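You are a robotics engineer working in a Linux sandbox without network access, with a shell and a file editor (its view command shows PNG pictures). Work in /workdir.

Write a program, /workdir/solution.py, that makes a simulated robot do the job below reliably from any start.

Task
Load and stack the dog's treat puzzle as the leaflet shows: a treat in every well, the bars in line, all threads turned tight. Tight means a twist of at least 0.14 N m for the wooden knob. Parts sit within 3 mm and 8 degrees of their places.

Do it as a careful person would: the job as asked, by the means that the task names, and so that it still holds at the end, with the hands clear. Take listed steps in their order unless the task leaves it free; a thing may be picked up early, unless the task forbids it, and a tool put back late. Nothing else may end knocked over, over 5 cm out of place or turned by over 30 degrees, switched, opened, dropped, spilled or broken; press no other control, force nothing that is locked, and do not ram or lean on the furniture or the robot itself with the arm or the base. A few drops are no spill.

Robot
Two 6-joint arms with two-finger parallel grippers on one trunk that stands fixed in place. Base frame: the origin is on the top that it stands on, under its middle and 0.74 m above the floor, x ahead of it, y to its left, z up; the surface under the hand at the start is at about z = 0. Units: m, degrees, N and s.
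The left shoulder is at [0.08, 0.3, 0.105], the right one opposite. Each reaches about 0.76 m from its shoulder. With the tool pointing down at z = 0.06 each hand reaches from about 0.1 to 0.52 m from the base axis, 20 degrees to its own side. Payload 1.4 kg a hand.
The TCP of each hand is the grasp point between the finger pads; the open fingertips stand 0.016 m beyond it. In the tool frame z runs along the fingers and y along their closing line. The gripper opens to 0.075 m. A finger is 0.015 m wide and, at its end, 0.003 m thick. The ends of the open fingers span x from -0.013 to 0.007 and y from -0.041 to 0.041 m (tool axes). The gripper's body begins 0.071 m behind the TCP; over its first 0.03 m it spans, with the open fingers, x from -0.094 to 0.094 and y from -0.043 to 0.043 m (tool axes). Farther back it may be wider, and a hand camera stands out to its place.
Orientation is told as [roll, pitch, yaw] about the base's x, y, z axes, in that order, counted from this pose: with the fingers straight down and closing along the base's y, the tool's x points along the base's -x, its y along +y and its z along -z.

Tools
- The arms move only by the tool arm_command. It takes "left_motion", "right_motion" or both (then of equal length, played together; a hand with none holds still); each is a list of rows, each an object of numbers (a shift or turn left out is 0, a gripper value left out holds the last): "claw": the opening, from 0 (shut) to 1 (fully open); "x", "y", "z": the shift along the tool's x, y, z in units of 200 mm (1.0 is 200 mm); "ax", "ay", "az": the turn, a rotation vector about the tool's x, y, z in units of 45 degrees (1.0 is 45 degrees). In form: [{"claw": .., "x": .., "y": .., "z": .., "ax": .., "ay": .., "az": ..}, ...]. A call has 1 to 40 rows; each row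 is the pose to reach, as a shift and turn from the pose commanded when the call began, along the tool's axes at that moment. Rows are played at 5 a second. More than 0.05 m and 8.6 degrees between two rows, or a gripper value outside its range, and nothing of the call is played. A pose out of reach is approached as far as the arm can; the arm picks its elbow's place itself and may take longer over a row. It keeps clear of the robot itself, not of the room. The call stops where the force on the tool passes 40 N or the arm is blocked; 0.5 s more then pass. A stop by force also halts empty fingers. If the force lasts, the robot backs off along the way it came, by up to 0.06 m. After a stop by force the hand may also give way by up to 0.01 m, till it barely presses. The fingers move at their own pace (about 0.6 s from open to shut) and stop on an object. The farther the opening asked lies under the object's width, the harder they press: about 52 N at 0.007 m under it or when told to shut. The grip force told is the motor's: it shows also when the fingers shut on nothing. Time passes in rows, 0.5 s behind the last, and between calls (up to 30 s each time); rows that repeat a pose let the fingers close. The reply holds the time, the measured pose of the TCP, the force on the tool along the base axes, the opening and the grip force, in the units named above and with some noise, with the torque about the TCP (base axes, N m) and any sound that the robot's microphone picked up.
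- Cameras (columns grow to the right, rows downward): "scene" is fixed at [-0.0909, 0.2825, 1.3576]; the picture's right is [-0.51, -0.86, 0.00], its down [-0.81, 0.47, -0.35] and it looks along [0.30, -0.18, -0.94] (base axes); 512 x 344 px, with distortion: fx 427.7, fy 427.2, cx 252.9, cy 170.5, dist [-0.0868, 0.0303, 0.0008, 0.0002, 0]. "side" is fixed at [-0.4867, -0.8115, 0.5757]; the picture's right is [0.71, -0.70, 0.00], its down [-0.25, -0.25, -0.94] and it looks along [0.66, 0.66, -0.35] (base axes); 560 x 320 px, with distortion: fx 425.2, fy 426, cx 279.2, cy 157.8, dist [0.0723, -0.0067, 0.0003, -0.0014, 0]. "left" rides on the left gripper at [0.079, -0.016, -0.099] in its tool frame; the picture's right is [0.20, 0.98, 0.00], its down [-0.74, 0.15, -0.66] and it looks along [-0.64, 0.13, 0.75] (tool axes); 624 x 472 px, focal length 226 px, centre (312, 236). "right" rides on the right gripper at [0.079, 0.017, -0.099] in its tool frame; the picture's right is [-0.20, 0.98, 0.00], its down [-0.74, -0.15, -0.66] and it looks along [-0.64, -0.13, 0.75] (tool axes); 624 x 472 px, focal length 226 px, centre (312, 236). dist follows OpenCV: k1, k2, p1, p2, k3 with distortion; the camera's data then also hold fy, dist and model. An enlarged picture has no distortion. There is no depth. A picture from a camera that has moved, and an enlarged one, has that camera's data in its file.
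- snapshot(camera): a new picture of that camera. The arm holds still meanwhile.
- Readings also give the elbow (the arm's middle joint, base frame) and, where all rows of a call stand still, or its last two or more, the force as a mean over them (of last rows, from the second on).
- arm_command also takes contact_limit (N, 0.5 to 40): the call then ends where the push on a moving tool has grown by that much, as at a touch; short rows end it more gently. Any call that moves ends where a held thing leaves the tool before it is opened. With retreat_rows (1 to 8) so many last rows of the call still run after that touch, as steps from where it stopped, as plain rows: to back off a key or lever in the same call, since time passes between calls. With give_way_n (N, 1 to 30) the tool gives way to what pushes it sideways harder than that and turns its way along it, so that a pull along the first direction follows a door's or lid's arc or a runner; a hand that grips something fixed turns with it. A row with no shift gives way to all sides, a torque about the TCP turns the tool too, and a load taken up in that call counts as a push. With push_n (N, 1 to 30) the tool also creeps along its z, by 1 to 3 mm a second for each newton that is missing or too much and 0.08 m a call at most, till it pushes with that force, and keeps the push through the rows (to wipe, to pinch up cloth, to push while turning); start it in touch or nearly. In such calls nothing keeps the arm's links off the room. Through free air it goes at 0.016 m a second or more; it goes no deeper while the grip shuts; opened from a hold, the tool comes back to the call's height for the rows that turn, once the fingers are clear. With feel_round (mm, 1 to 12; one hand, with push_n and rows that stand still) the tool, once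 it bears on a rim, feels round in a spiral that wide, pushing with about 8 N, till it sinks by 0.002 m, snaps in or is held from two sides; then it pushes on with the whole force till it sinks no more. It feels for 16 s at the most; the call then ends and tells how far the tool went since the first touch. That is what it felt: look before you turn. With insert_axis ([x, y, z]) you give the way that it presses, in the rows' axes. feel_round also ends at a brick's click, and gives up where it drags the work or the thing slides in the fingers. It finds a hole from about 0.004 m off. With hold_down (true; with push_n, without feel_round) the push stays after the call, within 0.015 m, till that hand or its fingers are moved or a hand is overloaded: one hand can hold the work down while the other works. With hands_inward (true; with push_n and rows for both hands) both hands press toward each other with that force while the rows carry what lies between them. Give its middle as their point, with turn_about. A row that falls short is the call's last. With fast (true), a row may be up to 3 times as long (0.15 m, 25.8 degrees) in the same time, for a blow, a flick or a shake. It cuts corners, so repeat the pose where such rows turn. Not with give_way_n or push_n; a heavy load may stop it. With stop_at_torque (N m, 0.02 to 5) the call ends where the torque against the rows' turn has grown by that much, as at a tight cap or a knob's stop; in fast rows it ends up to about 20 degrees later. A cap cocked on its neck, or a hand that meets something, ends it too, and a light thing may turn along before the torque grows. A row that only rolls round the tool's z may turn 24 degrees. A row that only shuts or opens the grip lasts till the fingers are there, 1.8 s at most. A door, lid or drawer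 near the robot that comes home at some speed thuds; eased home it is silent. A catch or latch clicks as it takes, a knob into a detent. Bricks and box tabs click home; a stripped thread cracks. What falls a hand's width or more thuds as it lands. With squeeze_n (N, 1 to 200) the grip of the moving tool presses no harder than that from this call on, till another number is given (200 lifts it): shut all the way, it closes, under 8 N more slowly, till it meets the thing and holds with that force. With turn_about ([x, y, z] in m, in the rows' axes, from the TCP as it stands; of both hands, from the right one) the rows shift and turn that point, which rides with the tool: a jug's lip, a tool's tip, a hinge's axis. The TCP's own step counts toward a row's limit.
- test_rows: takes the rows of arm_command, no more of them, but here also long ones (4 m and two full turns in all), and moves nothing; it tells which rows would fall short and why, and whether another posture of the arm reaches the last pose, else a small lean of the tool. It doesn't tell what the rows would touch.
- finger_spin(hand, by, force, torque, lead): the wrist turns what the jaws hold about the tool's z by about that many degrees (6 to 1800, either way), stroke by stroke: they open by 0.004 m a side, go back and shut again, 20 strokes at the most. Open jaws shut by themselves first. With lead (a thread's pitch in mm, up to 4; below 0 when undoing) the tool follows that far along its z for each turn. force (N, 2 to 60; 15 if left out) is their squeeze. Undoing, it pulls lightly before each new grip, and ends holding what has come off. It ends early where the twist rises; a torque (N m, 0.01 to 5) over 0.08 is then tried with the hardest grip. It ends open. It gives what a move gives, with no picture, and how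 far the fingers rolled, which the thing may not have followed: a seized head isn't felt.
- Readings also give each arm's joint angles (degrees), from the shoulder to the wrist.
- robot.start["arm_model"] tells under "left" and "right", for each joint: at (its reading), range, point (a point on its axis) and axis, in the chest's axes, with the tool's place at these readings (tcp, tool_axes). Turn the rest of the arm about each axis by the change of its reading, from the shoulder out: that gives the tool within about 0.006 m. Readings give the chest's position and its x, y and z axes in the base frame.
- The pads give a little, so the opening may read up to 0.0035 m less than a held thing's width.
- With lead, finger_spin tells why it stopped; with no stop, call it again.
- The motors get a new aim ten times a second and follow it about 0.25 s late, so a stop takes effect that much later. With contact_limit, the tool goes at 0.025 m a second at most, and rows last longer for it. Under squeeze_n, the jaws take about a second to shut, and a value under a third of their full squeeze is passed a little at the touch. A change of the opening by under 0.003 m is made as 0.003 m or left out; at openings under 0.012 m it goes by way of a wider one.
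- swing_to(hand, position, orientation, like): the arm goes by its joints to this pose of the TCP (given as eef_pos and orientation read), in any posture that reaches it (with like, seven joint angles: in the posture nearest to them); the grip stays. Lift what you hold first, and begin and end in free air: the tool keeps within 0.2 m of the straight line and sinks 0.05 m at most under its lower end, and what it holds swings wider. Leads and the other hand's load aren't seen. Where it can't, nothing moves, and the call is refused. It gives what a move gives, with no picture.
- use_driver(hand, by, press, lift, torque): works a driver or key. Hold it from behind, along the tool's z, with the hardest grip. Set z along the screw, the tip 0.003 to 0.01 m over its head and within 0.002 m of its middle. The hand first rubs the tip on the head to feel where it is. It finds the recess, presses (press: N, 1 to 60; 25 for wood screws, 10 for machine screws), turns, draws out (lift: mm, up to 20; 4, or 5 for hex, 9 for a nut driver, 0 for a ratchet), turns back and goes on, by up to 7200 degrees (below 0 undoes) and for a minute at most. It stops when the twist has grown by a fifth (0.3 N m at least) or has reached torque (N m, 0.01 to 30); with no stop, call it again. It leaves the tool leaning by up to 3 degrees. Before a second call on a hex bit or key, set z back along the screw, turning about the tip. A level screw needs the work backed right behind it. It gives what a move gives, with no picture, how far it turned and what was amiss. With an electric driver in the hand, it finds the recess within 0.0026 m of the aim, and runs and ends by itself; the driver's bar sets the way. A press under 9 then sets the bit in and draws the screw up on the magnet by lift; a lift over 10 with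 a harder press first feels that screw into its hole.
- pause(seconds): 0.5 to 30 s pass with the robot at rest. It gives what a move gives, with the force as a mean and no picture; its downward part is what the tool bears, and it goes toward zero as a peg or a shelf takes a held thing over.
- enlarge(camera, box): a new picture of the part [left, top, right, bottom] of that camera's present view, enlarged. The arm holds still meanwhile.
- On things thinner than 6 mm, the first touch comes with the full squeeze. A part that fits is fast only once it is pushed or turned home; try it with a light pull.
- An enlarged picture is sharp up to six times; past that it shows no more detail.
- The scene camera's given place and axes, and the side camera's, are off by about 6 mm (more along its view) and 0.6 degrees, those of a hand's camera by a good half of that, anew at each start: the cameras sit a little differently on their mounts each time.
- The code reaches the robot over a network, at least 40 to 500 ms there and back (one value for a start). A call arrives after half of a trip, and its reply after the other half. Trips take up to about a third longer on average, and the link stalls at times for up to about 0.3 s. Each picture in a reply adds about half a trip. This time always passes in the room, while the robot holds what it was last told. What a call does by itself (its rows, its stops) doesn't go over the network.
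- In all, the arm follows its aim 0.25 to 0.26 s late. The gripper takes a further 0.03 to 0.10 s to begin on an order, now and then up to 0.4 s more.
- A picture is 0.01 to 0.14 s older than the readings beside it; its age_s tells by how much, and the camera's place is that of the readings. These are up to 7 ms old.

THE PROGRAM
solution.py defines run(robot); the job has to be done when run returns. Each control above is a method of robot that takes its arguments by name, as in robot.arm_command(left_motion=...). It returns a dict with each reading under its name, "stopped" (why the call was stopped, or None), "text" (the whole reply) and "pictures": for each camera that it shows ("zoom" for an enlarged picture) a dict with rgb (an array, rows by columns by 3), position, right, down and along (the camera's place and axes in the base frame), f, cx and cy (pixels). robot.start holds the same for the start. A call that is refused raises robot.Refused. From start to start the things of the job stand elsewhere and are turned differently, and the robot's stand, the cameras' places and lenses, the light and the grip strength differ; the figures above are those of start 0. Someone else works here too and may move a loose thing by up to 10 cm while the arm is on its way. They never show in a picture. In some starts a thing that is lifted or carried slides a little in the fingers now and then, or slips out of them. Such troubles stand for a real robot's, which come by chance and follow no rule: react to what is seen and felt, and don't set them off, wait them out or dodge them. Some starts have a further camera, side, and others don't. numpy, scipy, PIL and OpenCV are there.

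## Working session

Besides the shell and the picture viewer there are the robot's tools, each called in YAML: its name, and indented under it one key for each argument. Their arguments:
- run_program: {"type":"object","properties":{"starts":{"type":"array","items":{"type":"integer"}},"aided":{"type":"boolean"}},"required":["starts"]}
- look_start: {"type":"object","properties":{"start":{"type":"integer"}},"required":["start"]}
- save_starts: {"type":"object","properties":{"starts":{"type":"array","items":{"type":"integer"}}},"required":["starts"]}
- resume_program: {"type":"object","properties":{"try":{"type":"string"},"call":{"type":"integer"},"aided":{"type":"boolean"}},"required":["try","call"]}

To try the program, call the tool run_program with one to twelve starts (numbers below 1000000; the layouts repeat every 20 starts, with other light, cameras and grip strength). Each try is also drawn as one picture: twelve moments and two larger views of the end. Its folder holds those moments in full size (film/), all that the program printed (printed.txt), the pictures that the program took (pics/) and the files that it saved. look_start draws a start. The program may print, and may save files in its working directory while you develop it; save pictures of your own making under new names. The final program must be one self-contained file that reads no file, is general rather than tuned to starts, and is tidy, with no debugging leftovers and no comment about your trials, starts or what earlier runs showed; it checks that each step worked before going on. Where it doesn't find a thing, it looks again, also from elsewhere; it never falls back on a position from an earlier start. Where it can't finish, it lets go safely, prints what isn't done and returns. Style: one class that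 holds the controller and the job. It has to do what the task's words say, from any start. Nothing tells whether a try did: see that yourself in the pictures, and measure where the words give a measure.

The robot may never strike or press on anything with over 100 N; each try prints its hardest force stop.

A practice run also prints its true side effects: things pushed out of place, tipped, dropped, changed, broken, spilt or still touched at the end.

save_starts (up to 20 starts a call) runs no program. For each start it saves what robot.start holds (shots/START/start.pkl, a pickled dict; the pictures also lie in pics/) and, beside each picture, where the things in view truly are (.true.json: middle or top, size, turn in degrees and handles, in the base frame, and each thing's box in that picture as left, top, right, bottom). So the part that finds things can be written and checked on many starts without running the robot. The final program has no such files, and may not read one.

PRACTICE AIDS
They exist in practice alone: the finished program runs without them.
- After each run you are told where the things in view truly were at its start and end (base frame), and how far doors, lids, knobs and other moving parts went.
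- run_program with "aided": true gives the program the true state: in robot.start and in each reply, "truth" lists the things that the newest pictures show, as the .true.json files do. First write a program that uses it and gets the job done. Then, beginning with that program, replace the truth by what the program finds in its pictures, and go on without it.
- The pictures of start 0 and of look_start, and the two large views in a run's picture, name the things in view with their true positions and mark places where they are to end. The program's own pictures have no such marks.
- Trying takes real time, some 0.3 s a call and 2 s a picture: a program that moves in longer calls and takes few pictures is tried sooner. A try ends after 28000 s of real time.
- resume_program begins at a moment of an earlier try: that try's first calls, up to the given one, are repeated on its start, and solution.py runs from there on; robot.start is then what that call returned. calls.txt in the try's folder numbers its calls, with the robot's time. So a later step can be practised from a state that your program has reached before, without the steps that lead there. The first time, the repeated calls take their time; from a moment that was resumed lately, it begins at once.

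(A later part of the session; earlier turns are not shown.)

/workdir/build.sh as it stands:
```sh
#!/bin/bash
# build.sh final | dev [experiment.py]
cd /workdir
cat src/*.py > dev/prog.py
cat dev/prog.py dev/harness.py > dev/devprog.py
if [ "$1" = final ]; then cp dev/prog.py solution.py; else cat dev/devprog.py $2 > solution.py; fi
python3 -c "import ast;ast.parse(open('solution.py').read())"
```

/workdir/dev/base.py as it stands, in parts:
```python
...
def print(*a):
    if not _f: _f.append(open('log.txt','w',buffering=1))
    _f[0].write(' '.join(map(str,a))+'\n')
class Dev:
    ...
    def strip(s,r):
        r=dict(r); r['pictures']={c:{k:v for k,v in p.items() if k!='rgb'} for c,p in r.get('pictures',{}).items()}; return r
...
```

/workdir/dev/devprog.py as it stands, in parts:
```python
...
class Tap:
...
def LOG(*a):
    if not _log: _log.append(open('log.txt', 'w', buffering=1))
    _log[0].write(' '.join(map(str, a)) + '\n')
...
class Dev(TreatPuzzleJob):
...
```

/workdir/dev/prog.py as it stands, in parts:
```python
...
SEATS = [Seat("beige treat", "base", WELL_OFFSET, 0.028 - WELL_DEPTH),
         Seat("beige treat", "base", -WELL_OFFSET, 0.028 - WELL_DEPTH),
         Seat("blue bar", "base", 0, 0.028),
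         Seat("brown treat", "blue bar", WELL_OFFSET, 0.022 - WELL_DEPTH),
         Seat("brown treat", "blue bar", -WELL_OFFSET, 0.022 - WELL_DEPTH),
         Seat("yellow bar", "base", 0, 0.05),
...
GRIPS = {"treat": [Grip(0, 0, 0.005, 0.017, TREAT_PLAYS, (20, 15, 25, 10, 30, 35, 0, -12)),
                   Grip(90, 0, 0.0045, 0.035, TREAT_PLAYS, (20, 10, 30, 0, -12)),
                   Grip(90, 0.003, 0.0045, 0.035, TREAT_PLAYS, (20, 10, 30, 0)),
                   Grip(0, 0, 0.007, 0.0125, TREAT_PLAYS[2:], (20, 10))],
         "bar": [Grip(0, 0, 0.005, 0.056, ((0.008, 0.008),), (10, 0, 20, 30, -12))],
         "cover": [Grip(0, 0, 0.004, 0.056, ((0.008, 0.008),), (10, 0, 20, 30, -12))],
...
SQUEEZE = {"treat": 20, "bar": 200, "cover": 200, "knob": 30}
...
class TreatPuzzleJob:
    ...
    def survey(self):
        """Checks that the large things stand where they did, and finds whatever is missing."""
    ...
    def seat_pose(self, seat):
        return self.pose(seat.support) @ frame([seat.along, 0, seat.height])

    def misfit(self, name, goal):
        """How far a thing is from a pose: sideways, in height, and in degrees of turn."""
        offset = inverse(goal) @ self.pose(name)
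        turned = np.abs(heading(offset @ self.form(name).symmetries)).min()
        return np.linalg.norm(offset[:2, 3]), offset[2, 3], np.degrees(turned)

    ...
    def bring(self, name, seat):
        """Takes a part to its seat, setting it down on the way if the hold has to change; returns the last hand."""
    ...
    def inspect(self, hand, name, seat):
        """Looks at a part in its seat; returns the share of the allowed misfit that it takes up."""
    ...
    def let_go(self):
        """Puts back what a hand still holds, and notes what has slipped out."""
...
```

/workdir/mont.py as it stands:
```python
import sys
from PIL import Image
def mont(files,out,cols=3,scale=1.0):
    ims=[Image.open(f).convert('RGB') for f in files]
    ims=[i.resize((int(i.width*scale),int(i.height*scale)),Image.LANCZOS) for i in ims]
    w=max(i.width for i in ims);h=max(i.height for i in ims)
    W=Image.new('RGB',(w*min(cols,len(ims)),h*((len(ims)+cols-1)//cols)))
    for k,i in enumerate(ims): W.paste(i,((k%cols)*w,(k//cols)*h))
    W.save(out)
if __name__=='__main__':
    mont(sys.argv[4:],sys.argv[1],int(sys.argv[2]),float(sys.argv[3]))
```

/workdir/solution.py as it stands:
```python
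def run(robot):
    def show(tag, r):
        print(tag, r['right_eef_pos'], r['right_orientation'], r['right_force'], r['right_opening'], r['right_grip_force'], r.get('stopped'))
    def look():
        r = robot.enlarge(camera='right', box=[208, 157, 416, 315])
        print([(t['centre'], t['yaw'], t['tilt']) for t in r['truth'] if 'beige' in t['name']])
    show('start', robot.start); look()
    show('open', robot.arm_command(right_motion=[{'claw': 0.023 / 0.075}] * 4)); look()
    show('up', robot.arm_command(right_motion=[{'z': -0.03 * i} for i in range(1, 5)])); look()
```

View /workdir/view/m.png

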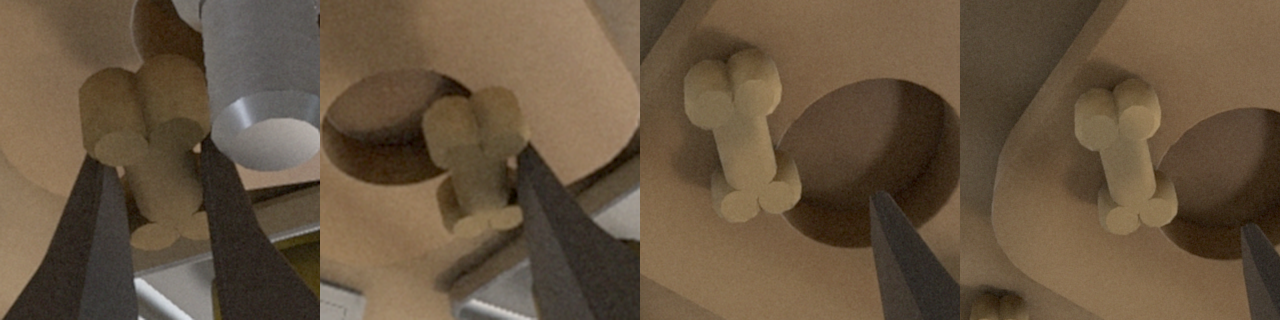

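resume_program:
  try: "runs/031_start133"
  call: 62
  aided: true

```text
start 133: the program ran to its end; ended at 136 s after 5 calls; force stops 0; side effects: none; picture: runs/032_start133/film.png
truly, at the start (base frame, m): treat puzzle base middle [0.403, -0.006, 0.049], turned -106.0 degrees; beige dog treat middle [0.41, -0.205, 0.011], turned -64.0 degrees; beige dog treat middle [0.296, -0.321, 0.011], turned -95.0 degrees; blue treat bar middle [0.38, 0.28, 0.015], turned -90.0 degrees; brown dog treat middle [0.275, -0.228, 0.011], turned 126.0 degrees; brown dog treat middle [0.348, -0.325, 0.011], turned -86.0 degrees; yellow treat bar middle [0.465, 0.28, 0.015], turned -90.0 degrees; green dog treat middle [0.348, -0.229, 0.011], turned -95.0 degrees; green dog treat middle [0.424, -0.351, 0.011], turned 14.0 degrees; red cover bar middle [0.295, 0.28, 0.011], turned -90.0 degrees; wooden knob middle [0.452, -0.275, 0.02], turned 90.0 degrees; puzzle parts tray middle [0.38, 0.28, 0.007], turned -90.0 degrees; dog treat tray middle [0.37, -0.275, 0.007], turned -90.0 degrees; leaflet middle [0.623, -0.086, 0.133], turned -91.0 degrees
truly, at the end (base frame, m): treat puzzle base middle [0.403, -0.006, 0.049], turned -106.0 degrees; beige dog treat middle [0.475, -0.111, 0.007], turned -162.0 degrees; beige dog treat middle [0.417, 0.06, 0.018], turned -106.0 degrees; blue treat bar middle [0.38, 0.28, 0.015], turned -90.0 degrees; brown dog treat middle [0.275, -0.228, 0.011], turned 126.0 degrees; brown dog treat middle [0.348, -0.325, 0.011], turned -86.0 degrees; yellow treat bar middle [0.465, 0.28, 0.015], turned -90.0 degrees; green dog treat middle [0.348, -0.229, 0.011], turned -95.0 degrees; green dog treat middle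 [0.424, -0.351, 0.011], turned 14.0 degrees; red cover bar middle [0.295, 0.28, 0.011], turned -90.0 degrees; wooden knob middle [0.452, -0.275, 0.02], turned 90.0 degrees; puzzle parts tray middle [0.38, 0.28, 0.007], turned -90.0 degrees; leaflet middle [0.623, -0.086, 0.133], turned -91.0 degrees; dog treat tray middle [0.37, -0.275, 0.007], turned -90.0 degrees
start [0.4185, 0.0607, 0.0379] [4.8, -18.7, 69.7] [4.7, 4.6, 2.5] 0.0146 16.9 None
[([0.475, -0.111, 0.007], -162.0, 180), ([0.422, 0.061, 0.018], -106.0, 2)]
open [0.4193, 0.0611, 0.0379] [4.8, -18.8, 69.8] [3.8, 2.9, 1.8] 0.0227 0.1 None
[([0.475, -0.111, 0.007], -162.0, 180), ([0.419, 0.062, 0.018], -106.0, 2)]
up [0.4152, 0.0544, 0.0488] [5.0, -18.1, 69.8] [-4.8, -3.1, -2.7] 0.0227 0.0 None
[([0.475, -0.111, 0.007], -162.0, 180), ([0.417, 0.06, 0.018], -106.0, 0)]
```

```bash
cd /workdir && ./build.sh final && cat > dev/drag.py <<'E'
import glob,re,sys,numpy as np
rows=[]
for f in sorted(sum([glob.glob(p+'/log.txt') for p in sys.argv[1:]],[])):
    L=open(f).read().split('\n'); tilt=None
    for i,l in enumerate(L):
        m=re.match(r'\s+plan \w+ treat.*?turn (\d+)\S+ tilt (-?\d+)',l)
        if m: tilt=int(m[2])
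        m=re.match(r'\s+grip \d+ \w 0 -> ([\d.]+)',l)
        if m: g=float(m[1])
        m=re.match(r'\s+mv .* T .* op ([\d.]+)',l)
        if m: last=float(m[1])
        if re.match(r'> inspect \w+ \w+ treat',l):
            for k in L[i+1:i+5]:
                m=re.match(r'\s+see (\d+) \w \w+ treat \d \d+ q=([\d.]+) \[.*?\] \[\s*(\S+)\s+(\S+)\s*\] moved \[(.*?)\]',k)
                if m:
                    h=np.radians(float(m[4])); d=np.array(m[5].split(),float)
                    rows.append((g*1e3,last*1e3,tilt,d[0]*np.cos(h)+d[1]*np.sin(h),-d[0]*np.sin(h)+d[1]*np.cos(h),float(m[2]),f.split('/')[1],m[1])); break
A=np.array([r[:6] for r in rows]); print(len(A))
for lo,hi in ((10,13),(13,14),(14,14.5),(14.5,15),(15,15.5),(15.5,16),(16,16.5),(16.5,17),(17,20)):
    s=A[(A[:,1]>=lo)&(A[:,1]<hi)]
    if len(s): print(lo,hi,len(s),'grip %.1f'%s[:,0].mean(),'tilt %.0f'%s[:,2].mean(),'along rms %.2f across rms %.2f max %.1f'%(np.sqrt((s[:,3]**2).mean()),np.sqrt((s[:,4]**2).mean()),np.abs(s[:,4]).max()))
for r in rows:
    if abs(r[4])>2 or r[5]<0.52: print([round(float(x),1) for x in r[:6]],r[6:])
for t in np.unique(A[:,2]): s=A[A[:,2]==t]; print('tilt',t,len(s),np.percentile(s[:,1],[0,10,50,90]).round(1))
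E
python3 dev/drag.py runs/02[3-5]_* runs/030_*
```

```text
156
10 13 5 grip 14.0 tilt 19 along rms 1.55 across rms 2.16 max 3.5
13 14 8 grip 14.9 tilt 16 along rms 1.64 across rms 1.34 max 2.2
14 14.5 7 grip 14.7 tilt 17 along rms 2.33 across rms 1.87 max 2.8
14.5 15 6 grip 14.9 tilt 18 along rms 1.15 across rms 1.10 max 2.2
15 15.5 33 grip 15.3 tilt 18 along rms 0.69 across rms 0.85 max 2.2
15.5 16 31 grip 15.7 tilt 18 along rms 0.87 across rms 0.91 max 2.9
16 16.5 33 grip 16.3 tilt 17 along rms 0.77 across rms 0.95 max 2.5
16.5 17 20 grip 16.8 tilt 15 along rms 1.17 across rms 0.55 max 1.2
17 20 13 grip 17.6 tilt 14 along rms 1.07 across rms 0.36 max 0.6
[15.0, 15.0, 15.0, -0.1, -2.2, 0.7] ('024_start30', '267')
[15.4, 13.6, 15.0, 2.7, -2.1, 0.7] ('024_start48', '139')
[14.8, 14.6, 20.0, 2.2, -2.2, 0.7] ('024_start58', '139')
[14.5, 14.3, 25.0, -0.4, 2.8, 0.7] ('025_start30', '41')
[16.2, 16.0, 15.0, -1.0, -2.1, 0.6] ('025_start39', '127')
[13.9, 13.9, 15.0, 1.9, -2.2, 0.8] ('030_start103', '102')
[15.4, 12.9, 20.0, -1.0, -2.5, 0.7] ('030_start107', '141')
[15.7, 15.7, 15.0, -1.2, 2.9, 0.7] ('030_start107', '220')
[12.5, 12.4, 20.0, -1.5, -3.5, 0.8] ('030_start115', '44')
[16.2, 16.1, 20.0, 1.1, -2.5, 0.8] ('030_start115', '63')
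[14.7, 14.1, 15.0, 2.8, -2.1, 0.8] ('030_start118', '48')
tilt 10.0 3 [16.8 17.1 18.1 18.2]
tilt 15.0 102 [12.5 14.1 16.  17. ]
tilt 20.0 41 [11.1 13.1 15.3 16.2]
tilt 25.0 10 [14.3 14.9 15.5 16.1]
```

```bash
cd /workdir && cat > dev/r.py <<'E'

def run(robot):
    Dev.save_fits = False
    j = Dev(Tap(robot))
    conds = [(0.005, 20), (0.004, 20), (0.005, 12), (0.004, 12), (0.0033, 20)]
    name, fresh = 'beige treat 1', True
    for k in range(25):
        tip, sq = conds[k % 5]
        GRIPS['treat'][0] = GRIPS['treat'][0]._replace(tip=tip); SQUEEZE['treat'] = sq
        try:
            if fresh: j.let_go(); j.survey(); fresh = False
            seat = SEATS[k % 2]
            LOG('= COND', tip, sq)
            hand = j.bring(name, seat)
            j.inspect(hand, name, seat)
            LOG('= EXP', tip, sq, *np.round(np.array(j.misfit(name, j.seat_pose(seat))) * [1e3, 1e3, 1], 2))
        except RuntimeError as e:
            LOG('= TROUBLE', e, '@', j.robot.n); fresh = True
E
./build.sh dev dev/r.py
```

```text
(no output)
```

run_program:
  starts: [133,115,107,118,30,39]
  aided: true

```text
start 133: the program ran to its end; ended at 1000 s after 524 calls; force stops 0; side effects: none; picture: runs/033_start133/film.png
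truly, at the start (base frame, m): treat puzzle base middle [0.403, -0.006, 0.049], turned -106.0 degrees; beige dog treat middle [0.41, -0.205, 0.011], turned -64.0 degrees; beige dog treat middle [0.296, -0.321, 0.011], turned -95.0 degrees; blue treat bar middle [0.38, 0.28, 0.015], turned -90.0 degrees; brown dog treat middle [0.275, -0.228, 0.011], turned 126.0 degrees; brown dog treat middle [0.348, -0.325, 0.011], turned -86.0 degrees; yellow treat bar middle [0.465, 0.28, 0.015], turned -90.0 degrees; green dog treat middle [0.348, -0.229, 0.011], turned -95.0 degrees; green dog treat middle [0.424, -0.351, 0.011], turned 14.0 degrees; red cover bar middle [0.295, 0.28, 0.011], turned -90.0 degrees; wooden knob middle [0.452, -0.275, 0.02], turned 90.0 degrees; puzzle parts tray middle [0.38, 0.28, 0.007], turned -90.0 degrees; dog treat tray middle [0.37, -0.275, 0.007], turned -90.0 degrees; leaflet middle [0.623, -0.086, 0.133], turned -91.0 degrees
truly, at the end (base frame, m): treat puzzle base middle [0.403, -0.006, 0.049], turned -106.0 degrees; beige dog treat middle [0.423, 0.06, 0.018], turned 74.0 degrees; beige dog treat middle [0.296, -0.321, 0.011], turned -95.0 degrees; blue treat bar middle [0.38, 0.28, 0.015], turned -90.0 degrees; brown dog treat middle [0.275, -0.228, 0.011], turned 126.0 degrees; brown dog treat middle [0.348, -0.325, 0.011], turned -86.0 degrees; yellow treat bar middle [0.465, 0.28, 0.015], turned -90.0 degrees; green dog treat middle [0.348, -0.229, 0.011], turned -95.0 degrees; green dog treat middle [0.424, -0.351, 0.011], turned 14.0 degrees; red cover bar middle [0.295, 0.28, 0.011], turned -90.0 degrees; wooden knob middle [0.452, -0.275, 0.02], turned 90.0 degrees; leaflet middle [0.623, -0.086, 0.133], turned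 -91.0 degrees; puzzle parts tray middle [0.38, 0.28, 0.007], turned -90.0 degrees; dog treat tray middle [0.37, -0.275, 0.007], turned -90.0 degrees

start 115: the program ran to its end; ended at 989 s after 497 calls; force stops 0; side effects: none; picture: runs/033_start115/film.png
truly, at the start (base frame, m): treat puzzle base middle [0.28, 0.112, 0.049], turned 36.0 degrees; beige dog treat middle [0.386, -0.103, 0.011], turned -146.0 degrees; beige dog treat middle [0.234, -0.198, 0.011], turned 104.0 degrees; blue treat bar middle [0.33, 0.38, 0.015], turned -90.0 degrees; brown dog treat middle [0.276, -0.133, 0.011], turned -110.0 degrees; brown dog treat middle [0.346, -0.254, 0.011], turned 83.0 degrees; yellow treat bar middle [0.415, 0.38, 0.015], turned -90.0 degrees; green dog treat middle [0.336, -0.144, 0.011], turned -63.0 degrees; green dog treat middle [0.279, -0.293, 0.007], turned -148.0 degrees; red cover bar middle [0.245, 0.38, 0.011], turned -90.0 degrees; wooden knob middle [0.402, -0.175, 0.02], turned 90.0 degrees; puzzle parts tray middle [0.33, 0.38, 0.007], turned -90.0 degrees; dog treat tray middle [0.32, -0.175, 0.007], turned -90.0 degrees; leaflet middle [0.584, 0.091, 0.133], turned -90.0 degrees
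truly, at the end (base frame, m): treat puzzle base middle [0.211, 0.099, 0.049], turned 35.0 degrees; beige dog treat middle [0.264, 0.132, 0.026], turned 32.0 degrees; beige dog treat middle [0.234, -0.198, 0.011], turned 104.0 degrees; blue treat bar middle [0.33, 0.38, 0.015], turned -90.0 degrees; brown dog treat middle [0.276, -0.133, 0.011], turned -110.0 degrees; brown dog treat middle [0.346, -0.254, 0.011], turned 83.0 degrees; yellow treat bar middle [0.415, 0.38, 0.015], turned -90.0 degrees; green dog treat middle [0.336, -0.144, 0.011], turned -63.0 degrees; green dog treat middle [0.279, -0.293, 0.007], turned -148.0 degrees; red cover bar middle [0.245, 0.38, 0.011], turned -90.0 degrees; wooden knob middle [0.402, -0.175, 0.02], turned 90.0 degrees; puzzle parts tray middle [0.33, 0.38, 0.007], turned -90.0 degrees; dog treat tray middle [0.32, -0.175, 0.007], turned -90.0 degrees

start 107: the program ran to its end; ended at 979 s after 494 calls; force stops 0; side effects: none; picture: runs/033_start107/film.png
truly, at the start (base frame, m): treat puzzle base middle [0.317, 0.083, 0.049], turned 58.0 degrees; beige dog treat middle [0.356, -0.179, 0.011], turned 95.0 degrees; beige dog treat middle [0.255, -0.256, 0.011], turned 53.0 degrees; blue treat bar middle [0.33, 0.38, 0.015], turned -90.0 degrees; brown dog treat middle [0.238, -0.159, 0.011], turned -105.0 degrees; brown dog treat middle [0.277, -0.17, 0.011], turned 88.0 degrees; yellow treat bar middle [0.415, 0.38, 0.015], turned -90.0 degrees; green dog treat middle [0.314, -0.12, 0.011], turned 81.0 degrees; green dog treat middle [0.364, -0.266, 0.011], turned -30.0 degrees; red cover bar middle [0.245, 0.38, 0.011], turned -90.0 degrees; wooden knob middle [0.399, -0.191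, 0.02], turned 88.0 degrees; puzzle parts tray middle [0.33, 0.38, 0.007], turned -90.0 degrees; dog treat tray middle [0.317, -0.188, 0.007], turned -92.0 degrees; leaflet middle [0.582, 0.068, 0.133], turned -90.0 degrees; lemon bar middle [0.545, -0.375, -0.179], turned -92.0 degrees; cooling tray middle [0.545, -0.33, -0.188], turned -90.0 degrees
truly, at the end (base frame, m): treat puzzle base middle [0.317, 0.083, 0.049], turned 58.0 degrees; beige dog treat middle [0.353, 0.14, 0.018], turned 58.0 degrees; beige dog treat middle [0.255, -0.256, 0.011], turned 53.0 degrees; blue treat bar middle [0.33, 0.38, 0.015], turned -90.0 degrees; brown dog treat middle [0.238, -0.159, 0.011], turned -105.0 degrees; brown dog treat middle [0.277, -0.17, 0.011], turned 88.0 degrees; yellow treat bar middle [0.415, 0.38, 0.015], turned -90.0 degrees; green dog treat middle [0.314, -0.12, 0.011], turned 81.0 degrees; green dog treat middle [0.364, -0.266, 0.011], turned -30.0 degrees; red cover bar middle [0.245, 0.38, 0.011], turned -90.0 degrees; wooden knob middle [0.399, -0.191, 0.02], turned 88.0 degrees; leaflet middle [0.582, 0.068, 0.133], turned -90.0 degrees; puzzle parts tray middle [0.33, 0.38, 0.007], turned -90.0 degrees; dog treat tray middle [0.317, -0.188, 0.007], turned -92.0 degrees

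start 118: the program ran to its end; ended at 853 s after 509 calls; force stops 0; side effects: none; picture: runs/033_start118/film.png
truly, at the start (base frame, m): treat puzzle base middle [0.314, 0.055, 0.049], turned 174.0 degrees; beige dog treat middle [0.398, -0.13, 0.011], turned -75.0 degrees; beige dog treat middle [0.298, -0.233, 0.011], turned -93.0 degrees; blue treat bar middle [0.38, 0.33, 0.015], turned -90.0 degrees; brown dog treat middle [0.337, -0.19, 0.011], turned -176.0 degrees; brown dog treat middle [0.388, -0.188, 0.011], turned -4.0 degrees; yellow treat bar middle [0.465, 0.33, 0.015], turned -90.0 degrees; green dog treat middle [0.346, -0.14, 0.011], turned -93.0 degrees; green dog treat middle [0.434, -0.248, 0.011], turned 166.0 degrees; red cover bar middle [0.295, 0.33, 0.011], turned -90.0 degrees; wooden knob middle [0.452, -0.182, 0.02], turned 92.0 degrees; puzzle parts tray middle [0.38, 0.33, 0.007], turned -90.0 degrees; dog treat tray middle [0.37, -0.185, 0.007], turned -88.0 degrees; leaflet middle [0.629, 0.062, 0.133], turned -90.0 degrees
truly, at the end (base frame, m): treat puzzle base middle [0.313, 0.055, 0.049], turned 174.0 degrees; beige dog treat middle [0.245, 0.062, 0.018], turned -6.0 degrees; beige dog treat middle [0.298, -0.233, 0.011], turned -93.0 degrees; blue treat bar middle [0.38, 0.33, 0.015], turned -90.0 degrees; brown dog treat middle [0.337, -0.19, 0.011], turned -176.0 degrees; brown dog treat middle [0.388, -0.188, 0.011], turned -4.0 degrees; yellow treat bar middle [0.465, 0.33, 0.015], turned -90.0 degrees; green dog treat middle [0.346, -0.14, 0.011], turned -93.0 degrees; green dog treat middle [0.434, -0.248, 0.011], turned 166.0 degrees; red cover bar middle [0.295, 0.33, 0.011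], turned -90.0 degrees; wooden knob middle [0.452, -0.182, 0.02], turned 92.0 degrees; puzzle parts tray middle [0.38, 0.33, 0.007], turned -90.0 degrees; dog treat tray middle [0.37, -0.185, 0.007], turned -88.0 degrees; leaflet middle [0.629, 0.062, 0.133], turned -90.0 degrees

start 30: the program ran to its end; ended at 1008 s after 505 calls; force stops 0; side effects: none; picture: runs/033_start30/film.png
truly, at the start (base frame, m): treat puzzle base middle [0.358, 0.088, 0.049], turned -91.0 degrees; beige dog treat middle [0.262, -0.061, 0.007], turned 18.0 degrees; beige dog treat middle [0.234, -0.186, 0.011], turned 163.0 degrees; blue treat bar middle [0.33, 0.38, 0.015], turned -90.0 degrees; brown dog treat middle [0.251, -0.144, 0.011], turned 12.0 degrees; brown dog treat middle [0.383, -0.297, 0.007], turned 98.0 degrees; yellow treat bar middle [0.415, 0.38, 0.015], turned -90.0 degrees; green dog treat middle [0.306, -0.197, 0.011], turned 179.0 degrees; green dog treat middle [0.344, -0.126, 0.011], turned 30.0 degrees; red cover bar middle [0.245, 0.38, 0.011], turned -90.0 degrees; wooden knob middle [0.402, -0.175, 0.02], turned 90.0 degrees; puzzle parts tray middle [0.33, 0.38, 0.007], turned -90.0 degrees; dog treat tray middle [0.32, -0.175, 0.007], turned -90.0 degrees; leaflet middle [0.586, 0.101, 0.133], turned -88.0 degrees
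truly, at the end (base frame, m): treat puzzle base middle [0.358, 0.088, 0.049], turned -91.0 degrees; beige dog treat middle [0.359, 0.156, 0.018], turned -91.0 degrees; beige dog treat middle [0.234, -0.186, 0.011], turned 163.0 degrees; blue treat bar middle [0.33, 0.38, 0.015], turned -90.0 degrees; brown dog treat middle [0.251, -0.144, 0.011], turned 12.0 degrees; brown dog treat middle [0.383, -0.297, 0.007], turned 98.0 degrees; yellow treat bar middle [0.415, 0.38, 0.015], turned -90.0 degrees; green dog treat middle [0.306, -0.197, 0.011], turned 179.0 degrees; green dog treat middle [0.344, -0.126, 0.011], turned 31.0 degrees; red cover bar middle [0.245, 0.38, 0.011], turned -90.0 degrees; wooden knob middle [0.402, -0.175, 0.02], turned 90.0 degrees; puzzle parts tray middle [0.33, 0.38, 0.007], turned -90.0 degrees; leaflet middle [0.586, 0.101, 0.133], turned -88.0 degrees; dog treat tray middle [0.32, -0.175, 0.007], turned -90.0 degrees

start 39: the program ran to its end; ended at 911 s after 516 calls; force stops 0; side effects: none; picture: runs/033_start39/film.png
truly, at the start (base frame, m): treat puzzle base middle [0.318, -0.024, 0.049], turned 7.0 degrees; beige dog treat middle [0.374, -0.395, 0.007], turned -77.0 degrees; beige dog treat middle [0.275, -0.298, 0.011], turned 3.0 degrees; blue treat bar middle [0.38, 0.28, 0.015], turned -90.0 degrees; brown dog treat middle [0.333, -0.235, 0.011], turned -119.0 degrees; brown dog treat middle [0.35, -0.289, 0.011], turned -82.0 degrees; yellow treat bar middle [0.465, 0.28, 0.015], turned -90.0 degrees; green dog treat middle [0.442, -0.2, 0.011], turned 69.0 degrees; green dog treat middle [0.289, -0.156, 0.007], turned -18.0 degrees; red cover bar middle [0.295, 0.28, 0.011],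 turned -90.0 degrees; wooden knob middle [0.452, -0.275, 0.02], turned 90.0 degrees; puzzle parts tray middle [0.38, 0.28, 0.007], turned -90.0 degrees; dog treat tray middle [0.37, -0.275, 0.007], turned -90.0 degrees; leaflet middle [0.63, -0.01, 0.133], turned -90.0 degrees; cooling tray middle [0.595, -0.43, -0.188], turned -90.0 degrees
truly, at the end (base frame, m): treat puzzle base middle [0.319, -0.024, 0.049], turned 7.0 degrees; beige dog treat middle [0.387, -0.015, 0.018], turned -174.0 degrees; beige dog treat middle [0.275, -0.298, 0.011], turned 3.0 degrees; blue treat bar middle [0.38, 0.28, 0.015], turned -90.0 degrees; brown dog treat middle [0.333, -0.235, 0.011], turned -119.0 degrees; brown dog treat middle [0.35, -0.289, 0.011], turned -82.0 degrees; yellow treat bar middle [0.465, 0.28, 0.015], turned -90.0 degrees; green dog treat middle [0.442, -0.2, 0.011], turned 69.0 degrees; green dog treat middle [0.289, -0.156, 0.007], turned -18.0 degrees; red cover bar middle [0.295, 0.28, 0.011], turned -90.0 degrees; wooden knob middle [0.452, -0.275, 0.02], turned 90.0 degrees; leaflet middle [0.63, -0.01, 0.133], turned -90.0 degrees; dog treat tray middle [0.37, -0.275, 0.007], turned -90.0 degrees; puzzle parts tray middle [0.38, 0.28, 0.007], turned -90.0 degrees
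```

```bash
cd /workdir && ./build.sh final && cat > dev/exp.py <<'E'
import glob,re,sys,collections,numpy as np
R=collections.defaultdict(list)
for f in sorted(sum([glob.glob(p+'/log.txt') for p in sys.argv[1:]],[])):
    for l in open(f):
        if l.startswith('= COND'): c=l[7:].strip(); ins=False
        m=re.match(r'\s+grip \d+ \w 0 -> ([\d.]+)',l)
        if m: g=float(m[1])*1e3
        m=re.match(r'\s+mv .* T .* op ([\d.]+)',l)
        if m: last=float(m[1])*1e3
        if l.startswith('> inspect'): ins=True
        m=re.match(r'\s+see (\d+) \w \w+ treat \d \d+ q=([\d.]+) \[.*?\] \[\s*(\S+)\s+(\S+?)\s*\] moved \[(.*?)\]',l)
        if m and ins: h=np.radians(float(m[4])); d=np.array(m[5].split(),float); dr=(d[0]*np.cos(h)+d[1]*np.sin(h),-d[0]*np.sin(h)+d[1]*np.cos(h))
        if l.startswith('= EXP'): v=list(map(float,l.split()[-3:])); R[c].append((g,last,*dr,v[0],v[2]))
        if 'TROUBLE' in l: print(f.split('/')[1],c,l[10:].strip()[:60],l.split()[-1])
        if l.startswith('> survey'): ins=False
for c,v in R.items():
    A=np.array(v); print(c,len(A),'grip',np.percentile(A[:,0],[0,50,100]).round(1),'last',np.percentile(A[:,1],[0,10,50,100]).round(1),'drag rms',np.sqrt((A[:,2:4]**2).mean(0)).round(2),'misfit',np.percentile(A[:,4],[50,90,100]).round(1),'turn',np.percentile(A[:,5],[50,90,100]).round(1))
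E
python3 dev/exp.py runs/033_*; grep -E "see [0-9]+ . base" runs/033_start115/log.txt | awk '{print $2,$6,$7,$8,$9}' | tail -22 | tr '\n' ';'
```

```text
033_start115 0.0033 20 the left hand's camera doesn't see what the scene camera saw 14
033_start115 0.005 20 the left arm was stopped on its way (stopped in row 5 (left  130
033_start115 0.005 20 the right arm was stopped on its way (None) @ 157 157
033_start115 0.005 20 the right arm was stopped on its way (None) @ 178 178
033_start115 0.004 12 the beige treat 1 isn't where it should be @ 224 224
033_start115 0.0033 20 the beige treat 1 isn't in the fingers @ 260 260
033_start115 0.005 20 the beige treat 1 isn't in the fingers @ 296 296
033_start115 0.005 20 the right arm was stopped on its way (None) @ 325 325
033_start115 0.005 20 the right arm was stopped on its way (None) @ 350 350
033_start115 0.005 20 the right arm was stopped on its way (None) @ 376 376
033_start115 0.005 20 the right arm was stopped on its way (None) @ 397 397
033_start115 0.005 20 the right arm was stopped on its way (None) @ 420 420
033_start115 0.004 20 no hold suits the beige treat 1 @ 440 440
033_start115 0.005 12 no hold suits the beige treat 1 @ 448 448
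033_start115 0.004 12 no hold suits the beige treat 1 @ 455 455
033_start115 0.0033 20 no hold suits the beige treat 1 @ 462 462
033_start115 0.005 20 no hold suits the beige treat 1 @ 469 469
033_start115 0.004 20 no hold suits the beige treat 1 @ 476 476
033_start115 0.005 12 no hold suits the beige treat 1 @ 483 483
033_start115 0.004 12 no hold suits the beige treat 1 @ 490 490
033_start115 0.0033 20 no hold suits the beige treat 1 @ 497 497
0.005 20 25 grip [15.  15.8 18. ] last [11.2 14.5 15.7 18. ] drag rms [1.05 0.84] misfit [0.8 1.5 3.1] turn [0.9 1.5 2.6]
0.004 20 26 grip [15.1 15.9 18.2] last [15.  15.2 15.7 18.2] drag rms [0.9  0.68] misfit [0.9 1.3 1.7] turn [0.6 1.2 1.5]
0.005 12 26 grip [15.3 16.  18.2] last [14.7 15.3 16.  18.2] drag rms [0.7 0.9] misfit [0.8 1.2 1.6] turn [0.8 1.2 3.4]
0.004 12 26 grip [15.6 17.1 18.5] last [15.6 15.7 16.6 18.5] drag rms [0.7  0.77] misfit [0.7 1.1 1.3] turn [0.8 1.6 2.8]
0.0033 20 26 grip [15.3 16.5 18.2] last [15.3 15.6 16.5 18.2] drag rms [0.8 0.8] misfit [0.8 1.3 1.8] turn [0.5 0.9 1.3]
100 q=0.82 [209.6 98.4 -0.2];110 q=0.70 [209.5 98.3 -0.2];123 q=0.87 [209.3 98.5 -0.2];136 q=0.86 [209. 98.8 -0.2];161 q=0.86 [208.9 98.7 -0.2];182 q=0.84 [209. 98.7 -0.2];228 q=0.85 [208.7 98.9 -0.2];266 q=0.83 [208.6 99. -0.2];302 q=0.85 [208.4 99.1 -0.2];329 q=0.81 [208.4 99.1 -0.2];354 q=0.83 [208.4 99.1 -0.2];380 q=0.84 [208.4 99.1 -0.2];401 q=0.83 [208.4 99.1 -0.2];424 q=0.85 [208.4 99.1 -0.2];444 q=0.85 [208.5 99. -0.2];451 q=0.85 [208.5 99. -0.2];458 q=0.83 [208.4 99. -0.2];465 q=0.85 [208.4 99. -0.2];472 q=0.83 [208.4 99. -0.2];479 q=0.83 [208.4 99. -0.2];486 q=0.84 [208.4 99. -0.2];493 q=0.84 [208.5 99. -0.2];
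```

```bash
cd /workdir && grep -E "base|TROUBLE" runs/033_start115/log.txt | head -8 | cut -c1-150; echo ...; ./A 033_115 129 158 | cut -c1-210 | grep -v "see .* s "; ./A 033_115 196 226 | grep -E "enter|see . |plan|TROUB|grip|!!|see .* [lr] " | cut -c1-170; grep -E "!! 157" runs/033_start115/log.txt
```

```text
  enter base base scene 1.23 [272.7 107.2   0. ] [ 0. 36.]vs truth [-7.3 -4.8  0.5] yaw -0.0 tilt 0
  see 6 s base 344 q=0.83 [272.4 110.5  -0. ] [ 0.  35.7] moved [ 2.2  0.3 -0.8] vs truth [-7.6 -1.5  0.5] yaw -0.3 tilt 0
  see 13 l base 291 q=0.23 [256.5 112.5   0. ] [ 0.  35.6] moved [-46.9  -7.2   5.5] vs truth [45.5 14.5  0.5] yaw 0.6 tilt 0
= TROUBLE the left hand's camera doesn't see what the scene camera saw @ 14
  enter base base scene 1.19 [204.8  95.4   0. ] [ 0. 34.]vs truth [-6.2 -2.6  0.5] yaw -1.0 tilt 0
  see 19 s base 344 q=0.87 [203.2  96.5  -0. ] [ 0.  34.9] moved [ 1.6 -1.2 -0.7] vs truth [-7.8 -1.5  0.5] yaw -0.1 tilt 0
  see 26 l base 307 q=0.79 [208.9  99.4  -0. ] [ 0. 35.] moved [ -0.9 -12.1   0.5] vs truth [-2.1  1.4  0.5] yaw 0.0 tilt 0
  see 32 r base 320 q=0.86 [211.7  98.6  -0. ] [ 0.  35.1] moved [ 0.7 22.6  2.3] vs truth [0.7 0.6 0.5] yaw 0.1 tilt 0
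...
 mv 129 l 5 [264.8 138.9 56.5] err [-0.2 -0.1 -0. ] [0.1 0.2 -0.1] F [0.5, -0.3, -2.4] op 0.0164
> place left @ 129 t 310.0
 !! 130 arm_command {'stopped': 'stopped in row 5 (left hand): the held thing left the tool; the commanded pose is now the measured one
 mv 130 l 15 [166.1 44.3 62.4] err [95. 87.5 77.2] [-0. -0.2 1.5] F [2.9, -0.8, 0.5] op 0.0
= TROUBLE the left arm was stopped on its way (stopped in row 5 (left hand): the held thing left the tool; the commanded pose is now th
> let_go @ 130 t 312.1
 grip 131 l 0.01 -> 0.01 0.0
> survey @ 131 t 313.9
 mv 133 l 42 [40.8 507. 161.4] err [0.7 -2.5 -1.3] [-0.7 0.2 -0.2] F [1.6, 1.6, 1.5] op 0.01
 leaflet foot 0.488 []
 enter beige treat 1 toppled treat scene 0.96 [479.2 -540. 0. ] [0. 140.]vs truth [245.2 -342. -4.5] yaw 36.0 tilt 0
 mv 151 r 15 [434.3 -533.8 80.4] err [1.9 0.2 3.4] [-0.2 -0.6 0.7] F [-1.4, 1.0, 1.2] op 0.0746
 enter beige treat 1 treat scene 0.50 [483.2 -544.8 0. ] [0. 140.]vs truth [249.2 -346.8 -4.5] yaw 36.0 tilt 0
 see 152 r beige treat 1 94 q=0.43 [480.6 -544.6 0. ] [0. 132.6] moved [-4. -0.8 -0.6] vs truth [246.6 -346.6 -4.5] yaw 28.6 tilt 0
 enter beige treat 1 toppled treat scene 0.96 [479.2 -540. 0. ] [0. 140.]vs truth [245.2 -342. -4.5] yaw 36.0 tilt 0
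 see 152 r beige treat 1 137 q=0.38 [476.2 -544.7 -0. ] [0. 152.] moved [-5.3 -8.7 -0.2] vs truth [242.2 -346.7 -4.5] yaw 48.0 tilt 0
 enter beige treat 1 treat scene 0.50 [483.2 -544.8 0. ] [0. 140.]vs truth [249.2 -346.8 -4.5] yaw 36.0 tilt 0
 see 152 r beige treat 1 93 q=0.27 [479.4 -548.1 -0. ] [0. 134.1] moved [-6.2 -6.9 0. ] vs truth [245.4 -350.1 -4.5] yaw 30.1 tilt 0
 enter beige treat 1 treat scene 0.92 False
 enter beige treat 1 treat scene 0.87 False
 enter beige treat 1 treat scene 0.86 False
 enter beige treat 1 toppled treat scene 0.76 False
 enter beige treat 1 toppled treat scene 0.74 False
 enter beige treat 1 toppled treat scene 0.68 [457.6 -538.4 0. ] [0. 130.]vs truth [223.6 -340.4 -4.5] yaw 26.0 tilt 0
 mv 153 r 4 [425.4 -538.8 86.5] err [1.1 1.7 1.4] [-0.3 -0.3 0.4] F [-4.5, 3.6, -1.4] op 0.0746
 enter beige treat 1 toppled treat scene 0.68 [457.6 -538.4 0. ] [0. 130.]vs truth [223.6 -340.4 -4.5] yaw 26.0 tilt 0
 see 154 r beige treat 1 177 q=0.29 [460.2 -545. 0. ] [0. 145.3] moved [3.4 -10. 3.8] vs truth [226.2 -347. -4.5] yaw 41.3 tilt 0
 enter beige treat 1 toppled treat scene 0.68 [457.6 -538.4 0. ] [0. 130.]vs truth [223.6 -340.4 -4.5] yaw 26.0 tilt 0
 see 154 r beige treat 1 176 q=0.34 [459.6 -544.5 0. ] [0. 145.3] moved [2.6 -9.3 3.3] vs truth [225.6 -346.5 -4.5] yaw 41.3 tilt 0
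 enter beige treat 1 toppled treat scene 0.63 [413.6 -543.2 0. ] [0. 90.]vs truth [179.6 -345.2 -4.5] yaw -14.0 tilt 0
 mv 155 r 4 [401.3 -555.3 72. ] err [1.7 0.4 1.8] [-0.3 -0. 0.4] F [-2.6, 3.0, -0.7] op 0.0746
 enter beige treat 1 toppled treat scene 0.63 [413.6 -543.2 0. ] [0. 90.]vs truth [179.6 -345.2 -4.5] yaw -14.0 tilt 0
 see 156 r beige treat 1 101 q=0.36 [409.9 -547.9 -0. ] [0. 92.4] moved [-6.3 -8.7 -0.4] vs truth [175.9 -349.9 -4.5] yaw -11.6 tilt 0
 enter beige treat 1 toppled treat scene 0.63 [413.6 -543.2 0. ] [0. 90.]vs truth [179.6 -345.2 -4.5] yaw -14.0 tilt 0
 see 156 r beige treat 1 101 q=0.35 [409.8 -547.7 -0. ] [0. 92.4] moved [-6.4 -8.4 -0.3] vs truth [175.8 -349.7 -4.5] yaw -11.6 tilt 0
 enter beige treat 1 toppled treat scene 0.62 [129.6 -368. 0. ] [0. 90.]vs truth [-104.4 -170. -4.5] yaw -14.0 tilt 0
 !! 157 arm_command {'right hand out of reach, approached as far as the arm can': "row 13 (row 13: the arm would meet the robot's body;
 mv 157 r 14 [109.2 -371.7 90. ] err [9.1 -14.7 8.9] [0. -0.1 1.1] F [3.4, -1.3, 1.5] op 0.0746
= TROUBLE the right arm was stopped on its way (None) @ 157
> let_go @ 157 t 368.3
> survey @ 157 t 368.3
 mv 158 r 11 [55. -496.4 163.4] err [-3.3 2.8 -2.8] [-0.2 0.1 -0.6] F [0.7, 2.4, -2.2] op 0.0746
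 enter beige treat 1 treat scene 0.55 [482.4 -543.2 0. ] [0. 140.]vs truth [248.4 -345.2 -4.5] yaw 36.0 tilt 0
 see 198 r beige treat 1 94 q=0.49 [479.2 -543. 0. ] [0. 133.8] moved [-4.3 -1.3 1.6] vs truth [245.2 -345. -4.5] yaw 29.8 tilt 0
 enter beige treat 1 toppled treat scene 0.94 [482.4 -543.2 0. ] [0. 140.]vs truth [248.4 -345.2 -4.5] yaw 36.0 tilt 0
 see 198 r beige treat 1 132 q=0.46 [479.1 -542.8 -0. ] [0. 155.3] moved [-5. 0.1 -2.7] vs truth [245.1 -344.8 -4.5] yaw 51.3 tilt 0
 enter beige treat 1 treat scene 0.55 [482.4 -543.2 0. ] [0. 140.]vs truth [248.4 -345.2 -4.5] yaw 36.0 tilt 0
 see 198 r beige treat 1 93 q=0.36 [479.7 -543.5 0. ] [0. 133.3] moved [-3.8 -1.7 1. ] vs truth [245.7 -345.5 -4.5] yaw 29.3 tilt 0
 enter beige treat 1 treat scene 0.90 False
 enter beige treat 1 treat scene 0.85 False
 enter beige treat 1 treat scene 0.85 False
 enter beige treat 1 toppled treat scene 0.77 False
 enter beige treat 1 toppled treat scene 0.71 False
 enter beige treat 1 toppled treat scene 0.69 [468. -528.8 0. ] [0. 130.]vs truth [234. -330.8 -4.5] yaw 26.0 tilt 0
 enter beige treat 1 toppled treat scene 0.69 [468. -528.8 0. ] [0. 130.]vs truth [234. -330.8 -4.5] yaw 26.0 tilt 0
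 see 200 r beige treat 1 107 q=0.39 [467. -533.5 -0. ] [0. 123.5] moved [-2.1 -8.3 1.5] vs truth [233. -335.5 -4.5] yaw 19.5 tilt 0
 enter beige treat 1 toppled treat scene 0.69 [468. -528.8 0. ] [0. 130.]vs truth [234. -330.8 -4.5] yaw 26.0 tilt 0
 see 200 r beige treat 1 107 q=0.38 [467. -533.8 -0. ] [0. 124.4] moved [-2. -8.6 1.5] vs truth [233. -335.8 -4.5] yaw 20.4 tilt 0
 enter beige treat 1 toppled treat scene 0.64 [413.6 -543.2 0. ] [0. 90.]vs truth [179.6 -345.2 -4.5] yaw -14.0 tilt 0
 enter beige treat 1 treat scene 0.49 [415.2 -544. 0. ] [0. 80.]vs truth [181.2 -346. -4.5] yaw -24.0 tilt 0
 see 202 r beige treat 1 105 q=0.16 [418.3 -543.7 0. ] [0. 75.5] moved [4.7 1.4 0.9] vs truth [184.3 -345.7 -4.5] yaw -28.5 tilt 0
 enter beige treat 1 toppled treat scene 0.64 [413.6 -543.2 0. ] [0. 90.]vs truth [179.6 -345.2 -4.5] yaw -14.0 tilt 0
 see 202 r beige treat 1 101 q=0.32 [406.9 -545.8 0. ] [0. 91.9] moved [-10.3 -6.3 0.2] vs truth [172.9 -347.8 -4.5] yaw -12.1 tilt 0
 enter beige treat 1 toppled treat scene 0.64 [413.6 -543.2 0. ] [0. 90.]vs truth [179.6 -345.2 -4.5] yaw -14.0 tilt 0
 see 202 r beige treat 1 101 q=0.49 [407. -551.3 0. ] [0. 89.7] moved [-10.8 -15.1 1.5] vs truth [173. -353.3 -4.5] yaw -14.3 tilt 0
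 enter beige treat 1 toppled treat scene 0.64 [441.6 -540. 0. ] [0. 130.]vs truth [207.6 -342. -4.5] yaw 26.0 tilt 0
 enter beige treat 1 toppled treat scene 0.64 [441.6 -540. 0. ] [0. 130.]vs truth [207.6 -342. -4.5] yaw 26.0 tilt 0
 see 204 r beige treat 1 154 q=0.43 [435.4 -540. -0. ] [0. 135.1] moved [-9.2 -1.7 -2.5] vs truth [201.4 -342. -4.5] yaw 31.1 tilt 0
 enter beige treat 1 toppled treat scene 0.64 [441.6 -540. 0. ] [0. 130.]vs truth [207.6 -342. -4.5] yaw 26.0 tilt 0
 see 204 r beige treat 1 154 q=0.43 [435.4 -540. -0. ] [0. 135.1] moved [-9.2 -1.6 -2.6] vs truth [201.4 -342. -4.5] yaw 31.1 tilt 0
 enter beige treat 1 toppled treat scene 0.63 [107.2 13.6 0. ] [0. 130.]vs truth [-157.8 -117.4 -19.5] yaw -83.0 tilt 34
 enter beige treat 1 toppled treat scene 0.63 [107.2 13.6 0. ] [0. 130.]vs truth [-157.8 -117.4 -19.5] yaw -83.0 tilt 34
 see 207 l beige treat 1 44 q=0.44 [107. 13.1 0. ] [0. 125.6] moved [-0.3 -0.7 0.3] vs truth [-158. -117.9 -19.5] yaw -87.4 tilt 34
 enter beige treat 1 toppled treat scene 0.63 [107.2 13.6 0. ] [0. 130.]vs truth [-157.8 -117.4 -19.5] yaw -83.0 tilt 34
 see 207 l beige treat 1 44 q=0.44 [106.9 13.1 0. ] [0. 126.3] moved [-0.4 -0.6 0.2] vs truth [-158.1 -117.9 -19.5] yaw -86.7 tilt 34
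 enter beige treat 1 treat left 0.46 [125.7 39.7 28. ] [0. -140.]vs truth [-139.3 -91.3 8.5] yaw 7.0 tilt 34
 enter beige treat 1 treat left 0.46 [125.7 39.7 28. ] [0. -140.]vs truth [-139.3 -91.3 8.5] yaw 7.0 tilt 34
 see 211 l beige treat 1 107 q=0.06 [121.5 38.7 28. ] [0. -138.4] moved [-4.2 -1. 0. ] vs truth [-143.5 -92.3 8.5] yaw 8.6 tilt 34
 enter beige treat 1 treat left 0.46 [125.7 39.7 28. ] [0. -140.]vs truth [-139.3 -91.3 8.5] yaw 7.0 tilt 34
 see 211 l beige treat 1 107 q=0.04 [121.5 38.7 28. ] [0. -138.5] moved [-4.3 -1. 0. ] vs truth [-143.5 -92.3 8.5] yaw 8.5 tilt 34
 enter beige treat 1 toppled treat left 0.72 [222.2 71.6 28. ] [0. -60.]vs truth [-42.8 -59.4 8.5] yaw 87.0 tilt 34
 enter beige treat 1 toppled treat left 0.72 [222.2 71.6 28. ] [0. -60.]vs truth [-42.8 -59.4 8.5] yaw 87.0 tilt 34
 see 215 l beige treat 1 110 q=0.63 [223.4 75.1 28. ] [0. -59.8] moved [1.2 3.5 -0.1] vs truth [-41.6 -55.9 8.5] yaw 87.2 tilt 34
 enter beige treat 1 toppled treat left 0.72 [222.2 71.6 28. ] [0. -60.]vs truth [-42.8 -59.4 8.5] yaw 87.0 tilt 34
 see 215 l beige treat 1 110 q=0.64 [223.4 75.2 28. ] [0. -59.7] moved [1.2 3.6 -0.1] vs truth [-41.6 -55.8 8.5] yaw 87.3 tilt 34
 plan beige treat 1 -1.39 left ease -1.39 turn -90/-0.003 tilt -25 op 0.044 0.1s
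 see 217 l beige treat 1 104 q=0.19 [227.5 68.3 27.9] [0. -59.4] moved [4.5 -7.2 -0.1] vs truth [-37.5 -62.7 8.4] yaw 87.6 tilt 34
 see 219 l beige treat 1 64 q=0.74 [220.6 83.2 28. ] [0. -51.3] moved [-3. 8.7 -0.1] vs truth [-43.4 -48.8 8.5] yaw -83.3 tilt 33
 plan beige treat 1 -1.40 right ease -1.40 turn 90/0 tilt 35 op 0.050 0.1s
 see 222 r beige treat 1 103 q=0.17 [224.6 78.2 28. ] [0. -52.5] moved [5.1 -5.7 0.4] vs truth [-39.4 -53.8 8.5] yaw -84.5 tilt 33
 see 224 r beige treat 1 88 q=0.03 [218.2 84.1 28. ] [0. -50.2] moved [-3. 1.1 0.1] vs truth [-45.8 -47.9 8.5] yaw -82.2 tilt 33
= TROUBLE the beige treat 1 isn't where it should be @ 224
   !! 157 arm_command {'right hand out of reach, approached as far as the arm can': "row 13 (row 13: the arm would meet the robot's body; short by 0.01 m and 0.0 degrees)"}
```

```bash
cd /workdir && ./A 033_115 226 500 | grep -E "see [0-9]+ [lr] .* q=0.(5[3-9]|[6-9])|plan|grip .* 0 ->|> take" | cut -c1-150 | head -24; ls runs/033_start115/fits | tr '\n' ' ' | cut -c700-1400
```

```text
 see 250 r beige treat 1 101 q=0.56 [408.6 -543.7 -0. ] [0. -86.1] moved [-7.6 -2.4 -1.6] vs truth [174.6 -345.7 -4.5] yaw -10.1 tilt 0
 plan beige treat 1 0.74 right ease 0.74 turn 90/0 tilt 30 op 0.043 0.1s
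 see 252 r beige treat 1 104 q=0.55 [404.1 -544.4 -0. ] [0. -87.9] moved [-5.5 0.3 -2. ] vs truth [170.1 -346.4 -4.5] yaw -11.9 tilt 0
> take beige treat 1 @ 252 t 583.0
 grip 260 r 0 -> 0.0 29.5
 see 286 r beige treat 1 101 q=0.55 [407. -544. 0.] [0. -84.] moved [-7.8 -2. -0.2] vs truth [173. -346. -4.5] yaw -8.0 tilt 0
 plan beige treat 1 0.58 right ease 0.58 turn 90/0 tilt 35 op 0.043 0.1s
 see 288 r beige treat 1 105 q=0.66 [407.7 -547.1 0. ] [0. -87.3] moved [0.9 -3.6 0.1] vs truth [173.7 -349.1 -4.5] yaw -11.3 tilt 0
> take beige treat 1 @ 288 t 649.2
 grip 296 r 0 -> 0.0 10.1
 see 440 r beige treat 1 137 q=0.58 [479.6 -543.3 -0. ] [0. -24.9] moved [-0.5 -0.1 -0.3] vs truth [245.6 -345.3 -4.5] yaw 51.1 tilt 0
 see 440 r beige treat 1 137 q=0.54 [479.6 -543.4 -0. ] [0. -24.9] moved [-0.5 -0.2 -0.3] vs truth [245.6 -345.4 -4.5] yaw 51.1 tilt 0
 plan beige treat 1 -4.41 right ease -4.41 turn 90/0 tilt 40 op 0.044 0.1s
 plan beige treat 1 -4.41 right ease -4.41 turn 90/0 tilt 40 op 0.044 0.1s
 plan beige treat 1 -4.41 right ease -4.41 turn 90/0 tilt 40 op 0.044 0.1s
 plan beige treat 1 -4.41 right ease -4.41 turn 90/0 tilt 40 op 0.044 0.1s
 plan beige treat 1 -4.41 right ease -4.41 turn 90/0 tilt 40 op 0.044 0.1s
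 plan beige treat 1 -4.41 right ease -4.41 turn 90/0 tilt 40 op 0.044 0.1s
 plan beige treat 1 -4.41 right ease -4.41 turn 90/0 tilt 40 op 0.044 0.1s
 plan beige treat 1 -4.41 right ease -4.41 turn 90/0 tilt 40 op 0.044 0.1s
 plan beige treat 1 -4.41 right ease -4.41 turn 90/0 tilt 40 op 0.044 0.1s
.jpg 267.jpg 268.jpg 269.jpg 282.jpg 284.jpg 286.jpg 288.jpg 300.jpg 301.jpg 302.jpg 303.jpg 304.jpg 305.jpg 318.jpg 320.jpg 322.jpg 324.jpg 327.jpg 328.jpg 329.jpg 330.jpg 331.jpg 332.jpg 345.jpg 347.jpg 349.jpg 352.jpg 353.jpg 354.jpg 355.jpg 356.jpg 357.jpg 370.jpg 373.jpg 375.jpg 378.jpg 379.jpg 380.jpg 381.jpg 382.jpg 383.jpg 396.jpg 399.jpg 400.jpg 401.jpg 402.jpg 403.jpg 404.jpg 417.jpg 419.jpg 422.jpg 423.jpg 424.jpg 425.jpg 426.jpg 427.jpg 440.jpg 442.jpg 443.jpg 444.jpg 445.jpg 446.jpg 447.jpg 449.jpg 450.jpg 451.jpg 452.jpg 453.jpg 454.jpg 456.jpg 457.jpg 458.jpg 459.jpg 460.jpg 461.jpg 463.jpg 464.jpg 465.jpg 466.jpg 467.jpg 468.jpg 470.jpg 471.jpg 472.jpg 473.jpg 474.jpg 475.jpg 
```

```bash
cd /workdir && a=runs/033_start115/fits; python3 mont.py view/m.png 3 0.55 $a/136.jpg $a/152.jpg $a/215.jpg $a/250.jpg $a/288.jpg runs/033_start115/film/11_*.png
```

```text
(no output)
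```

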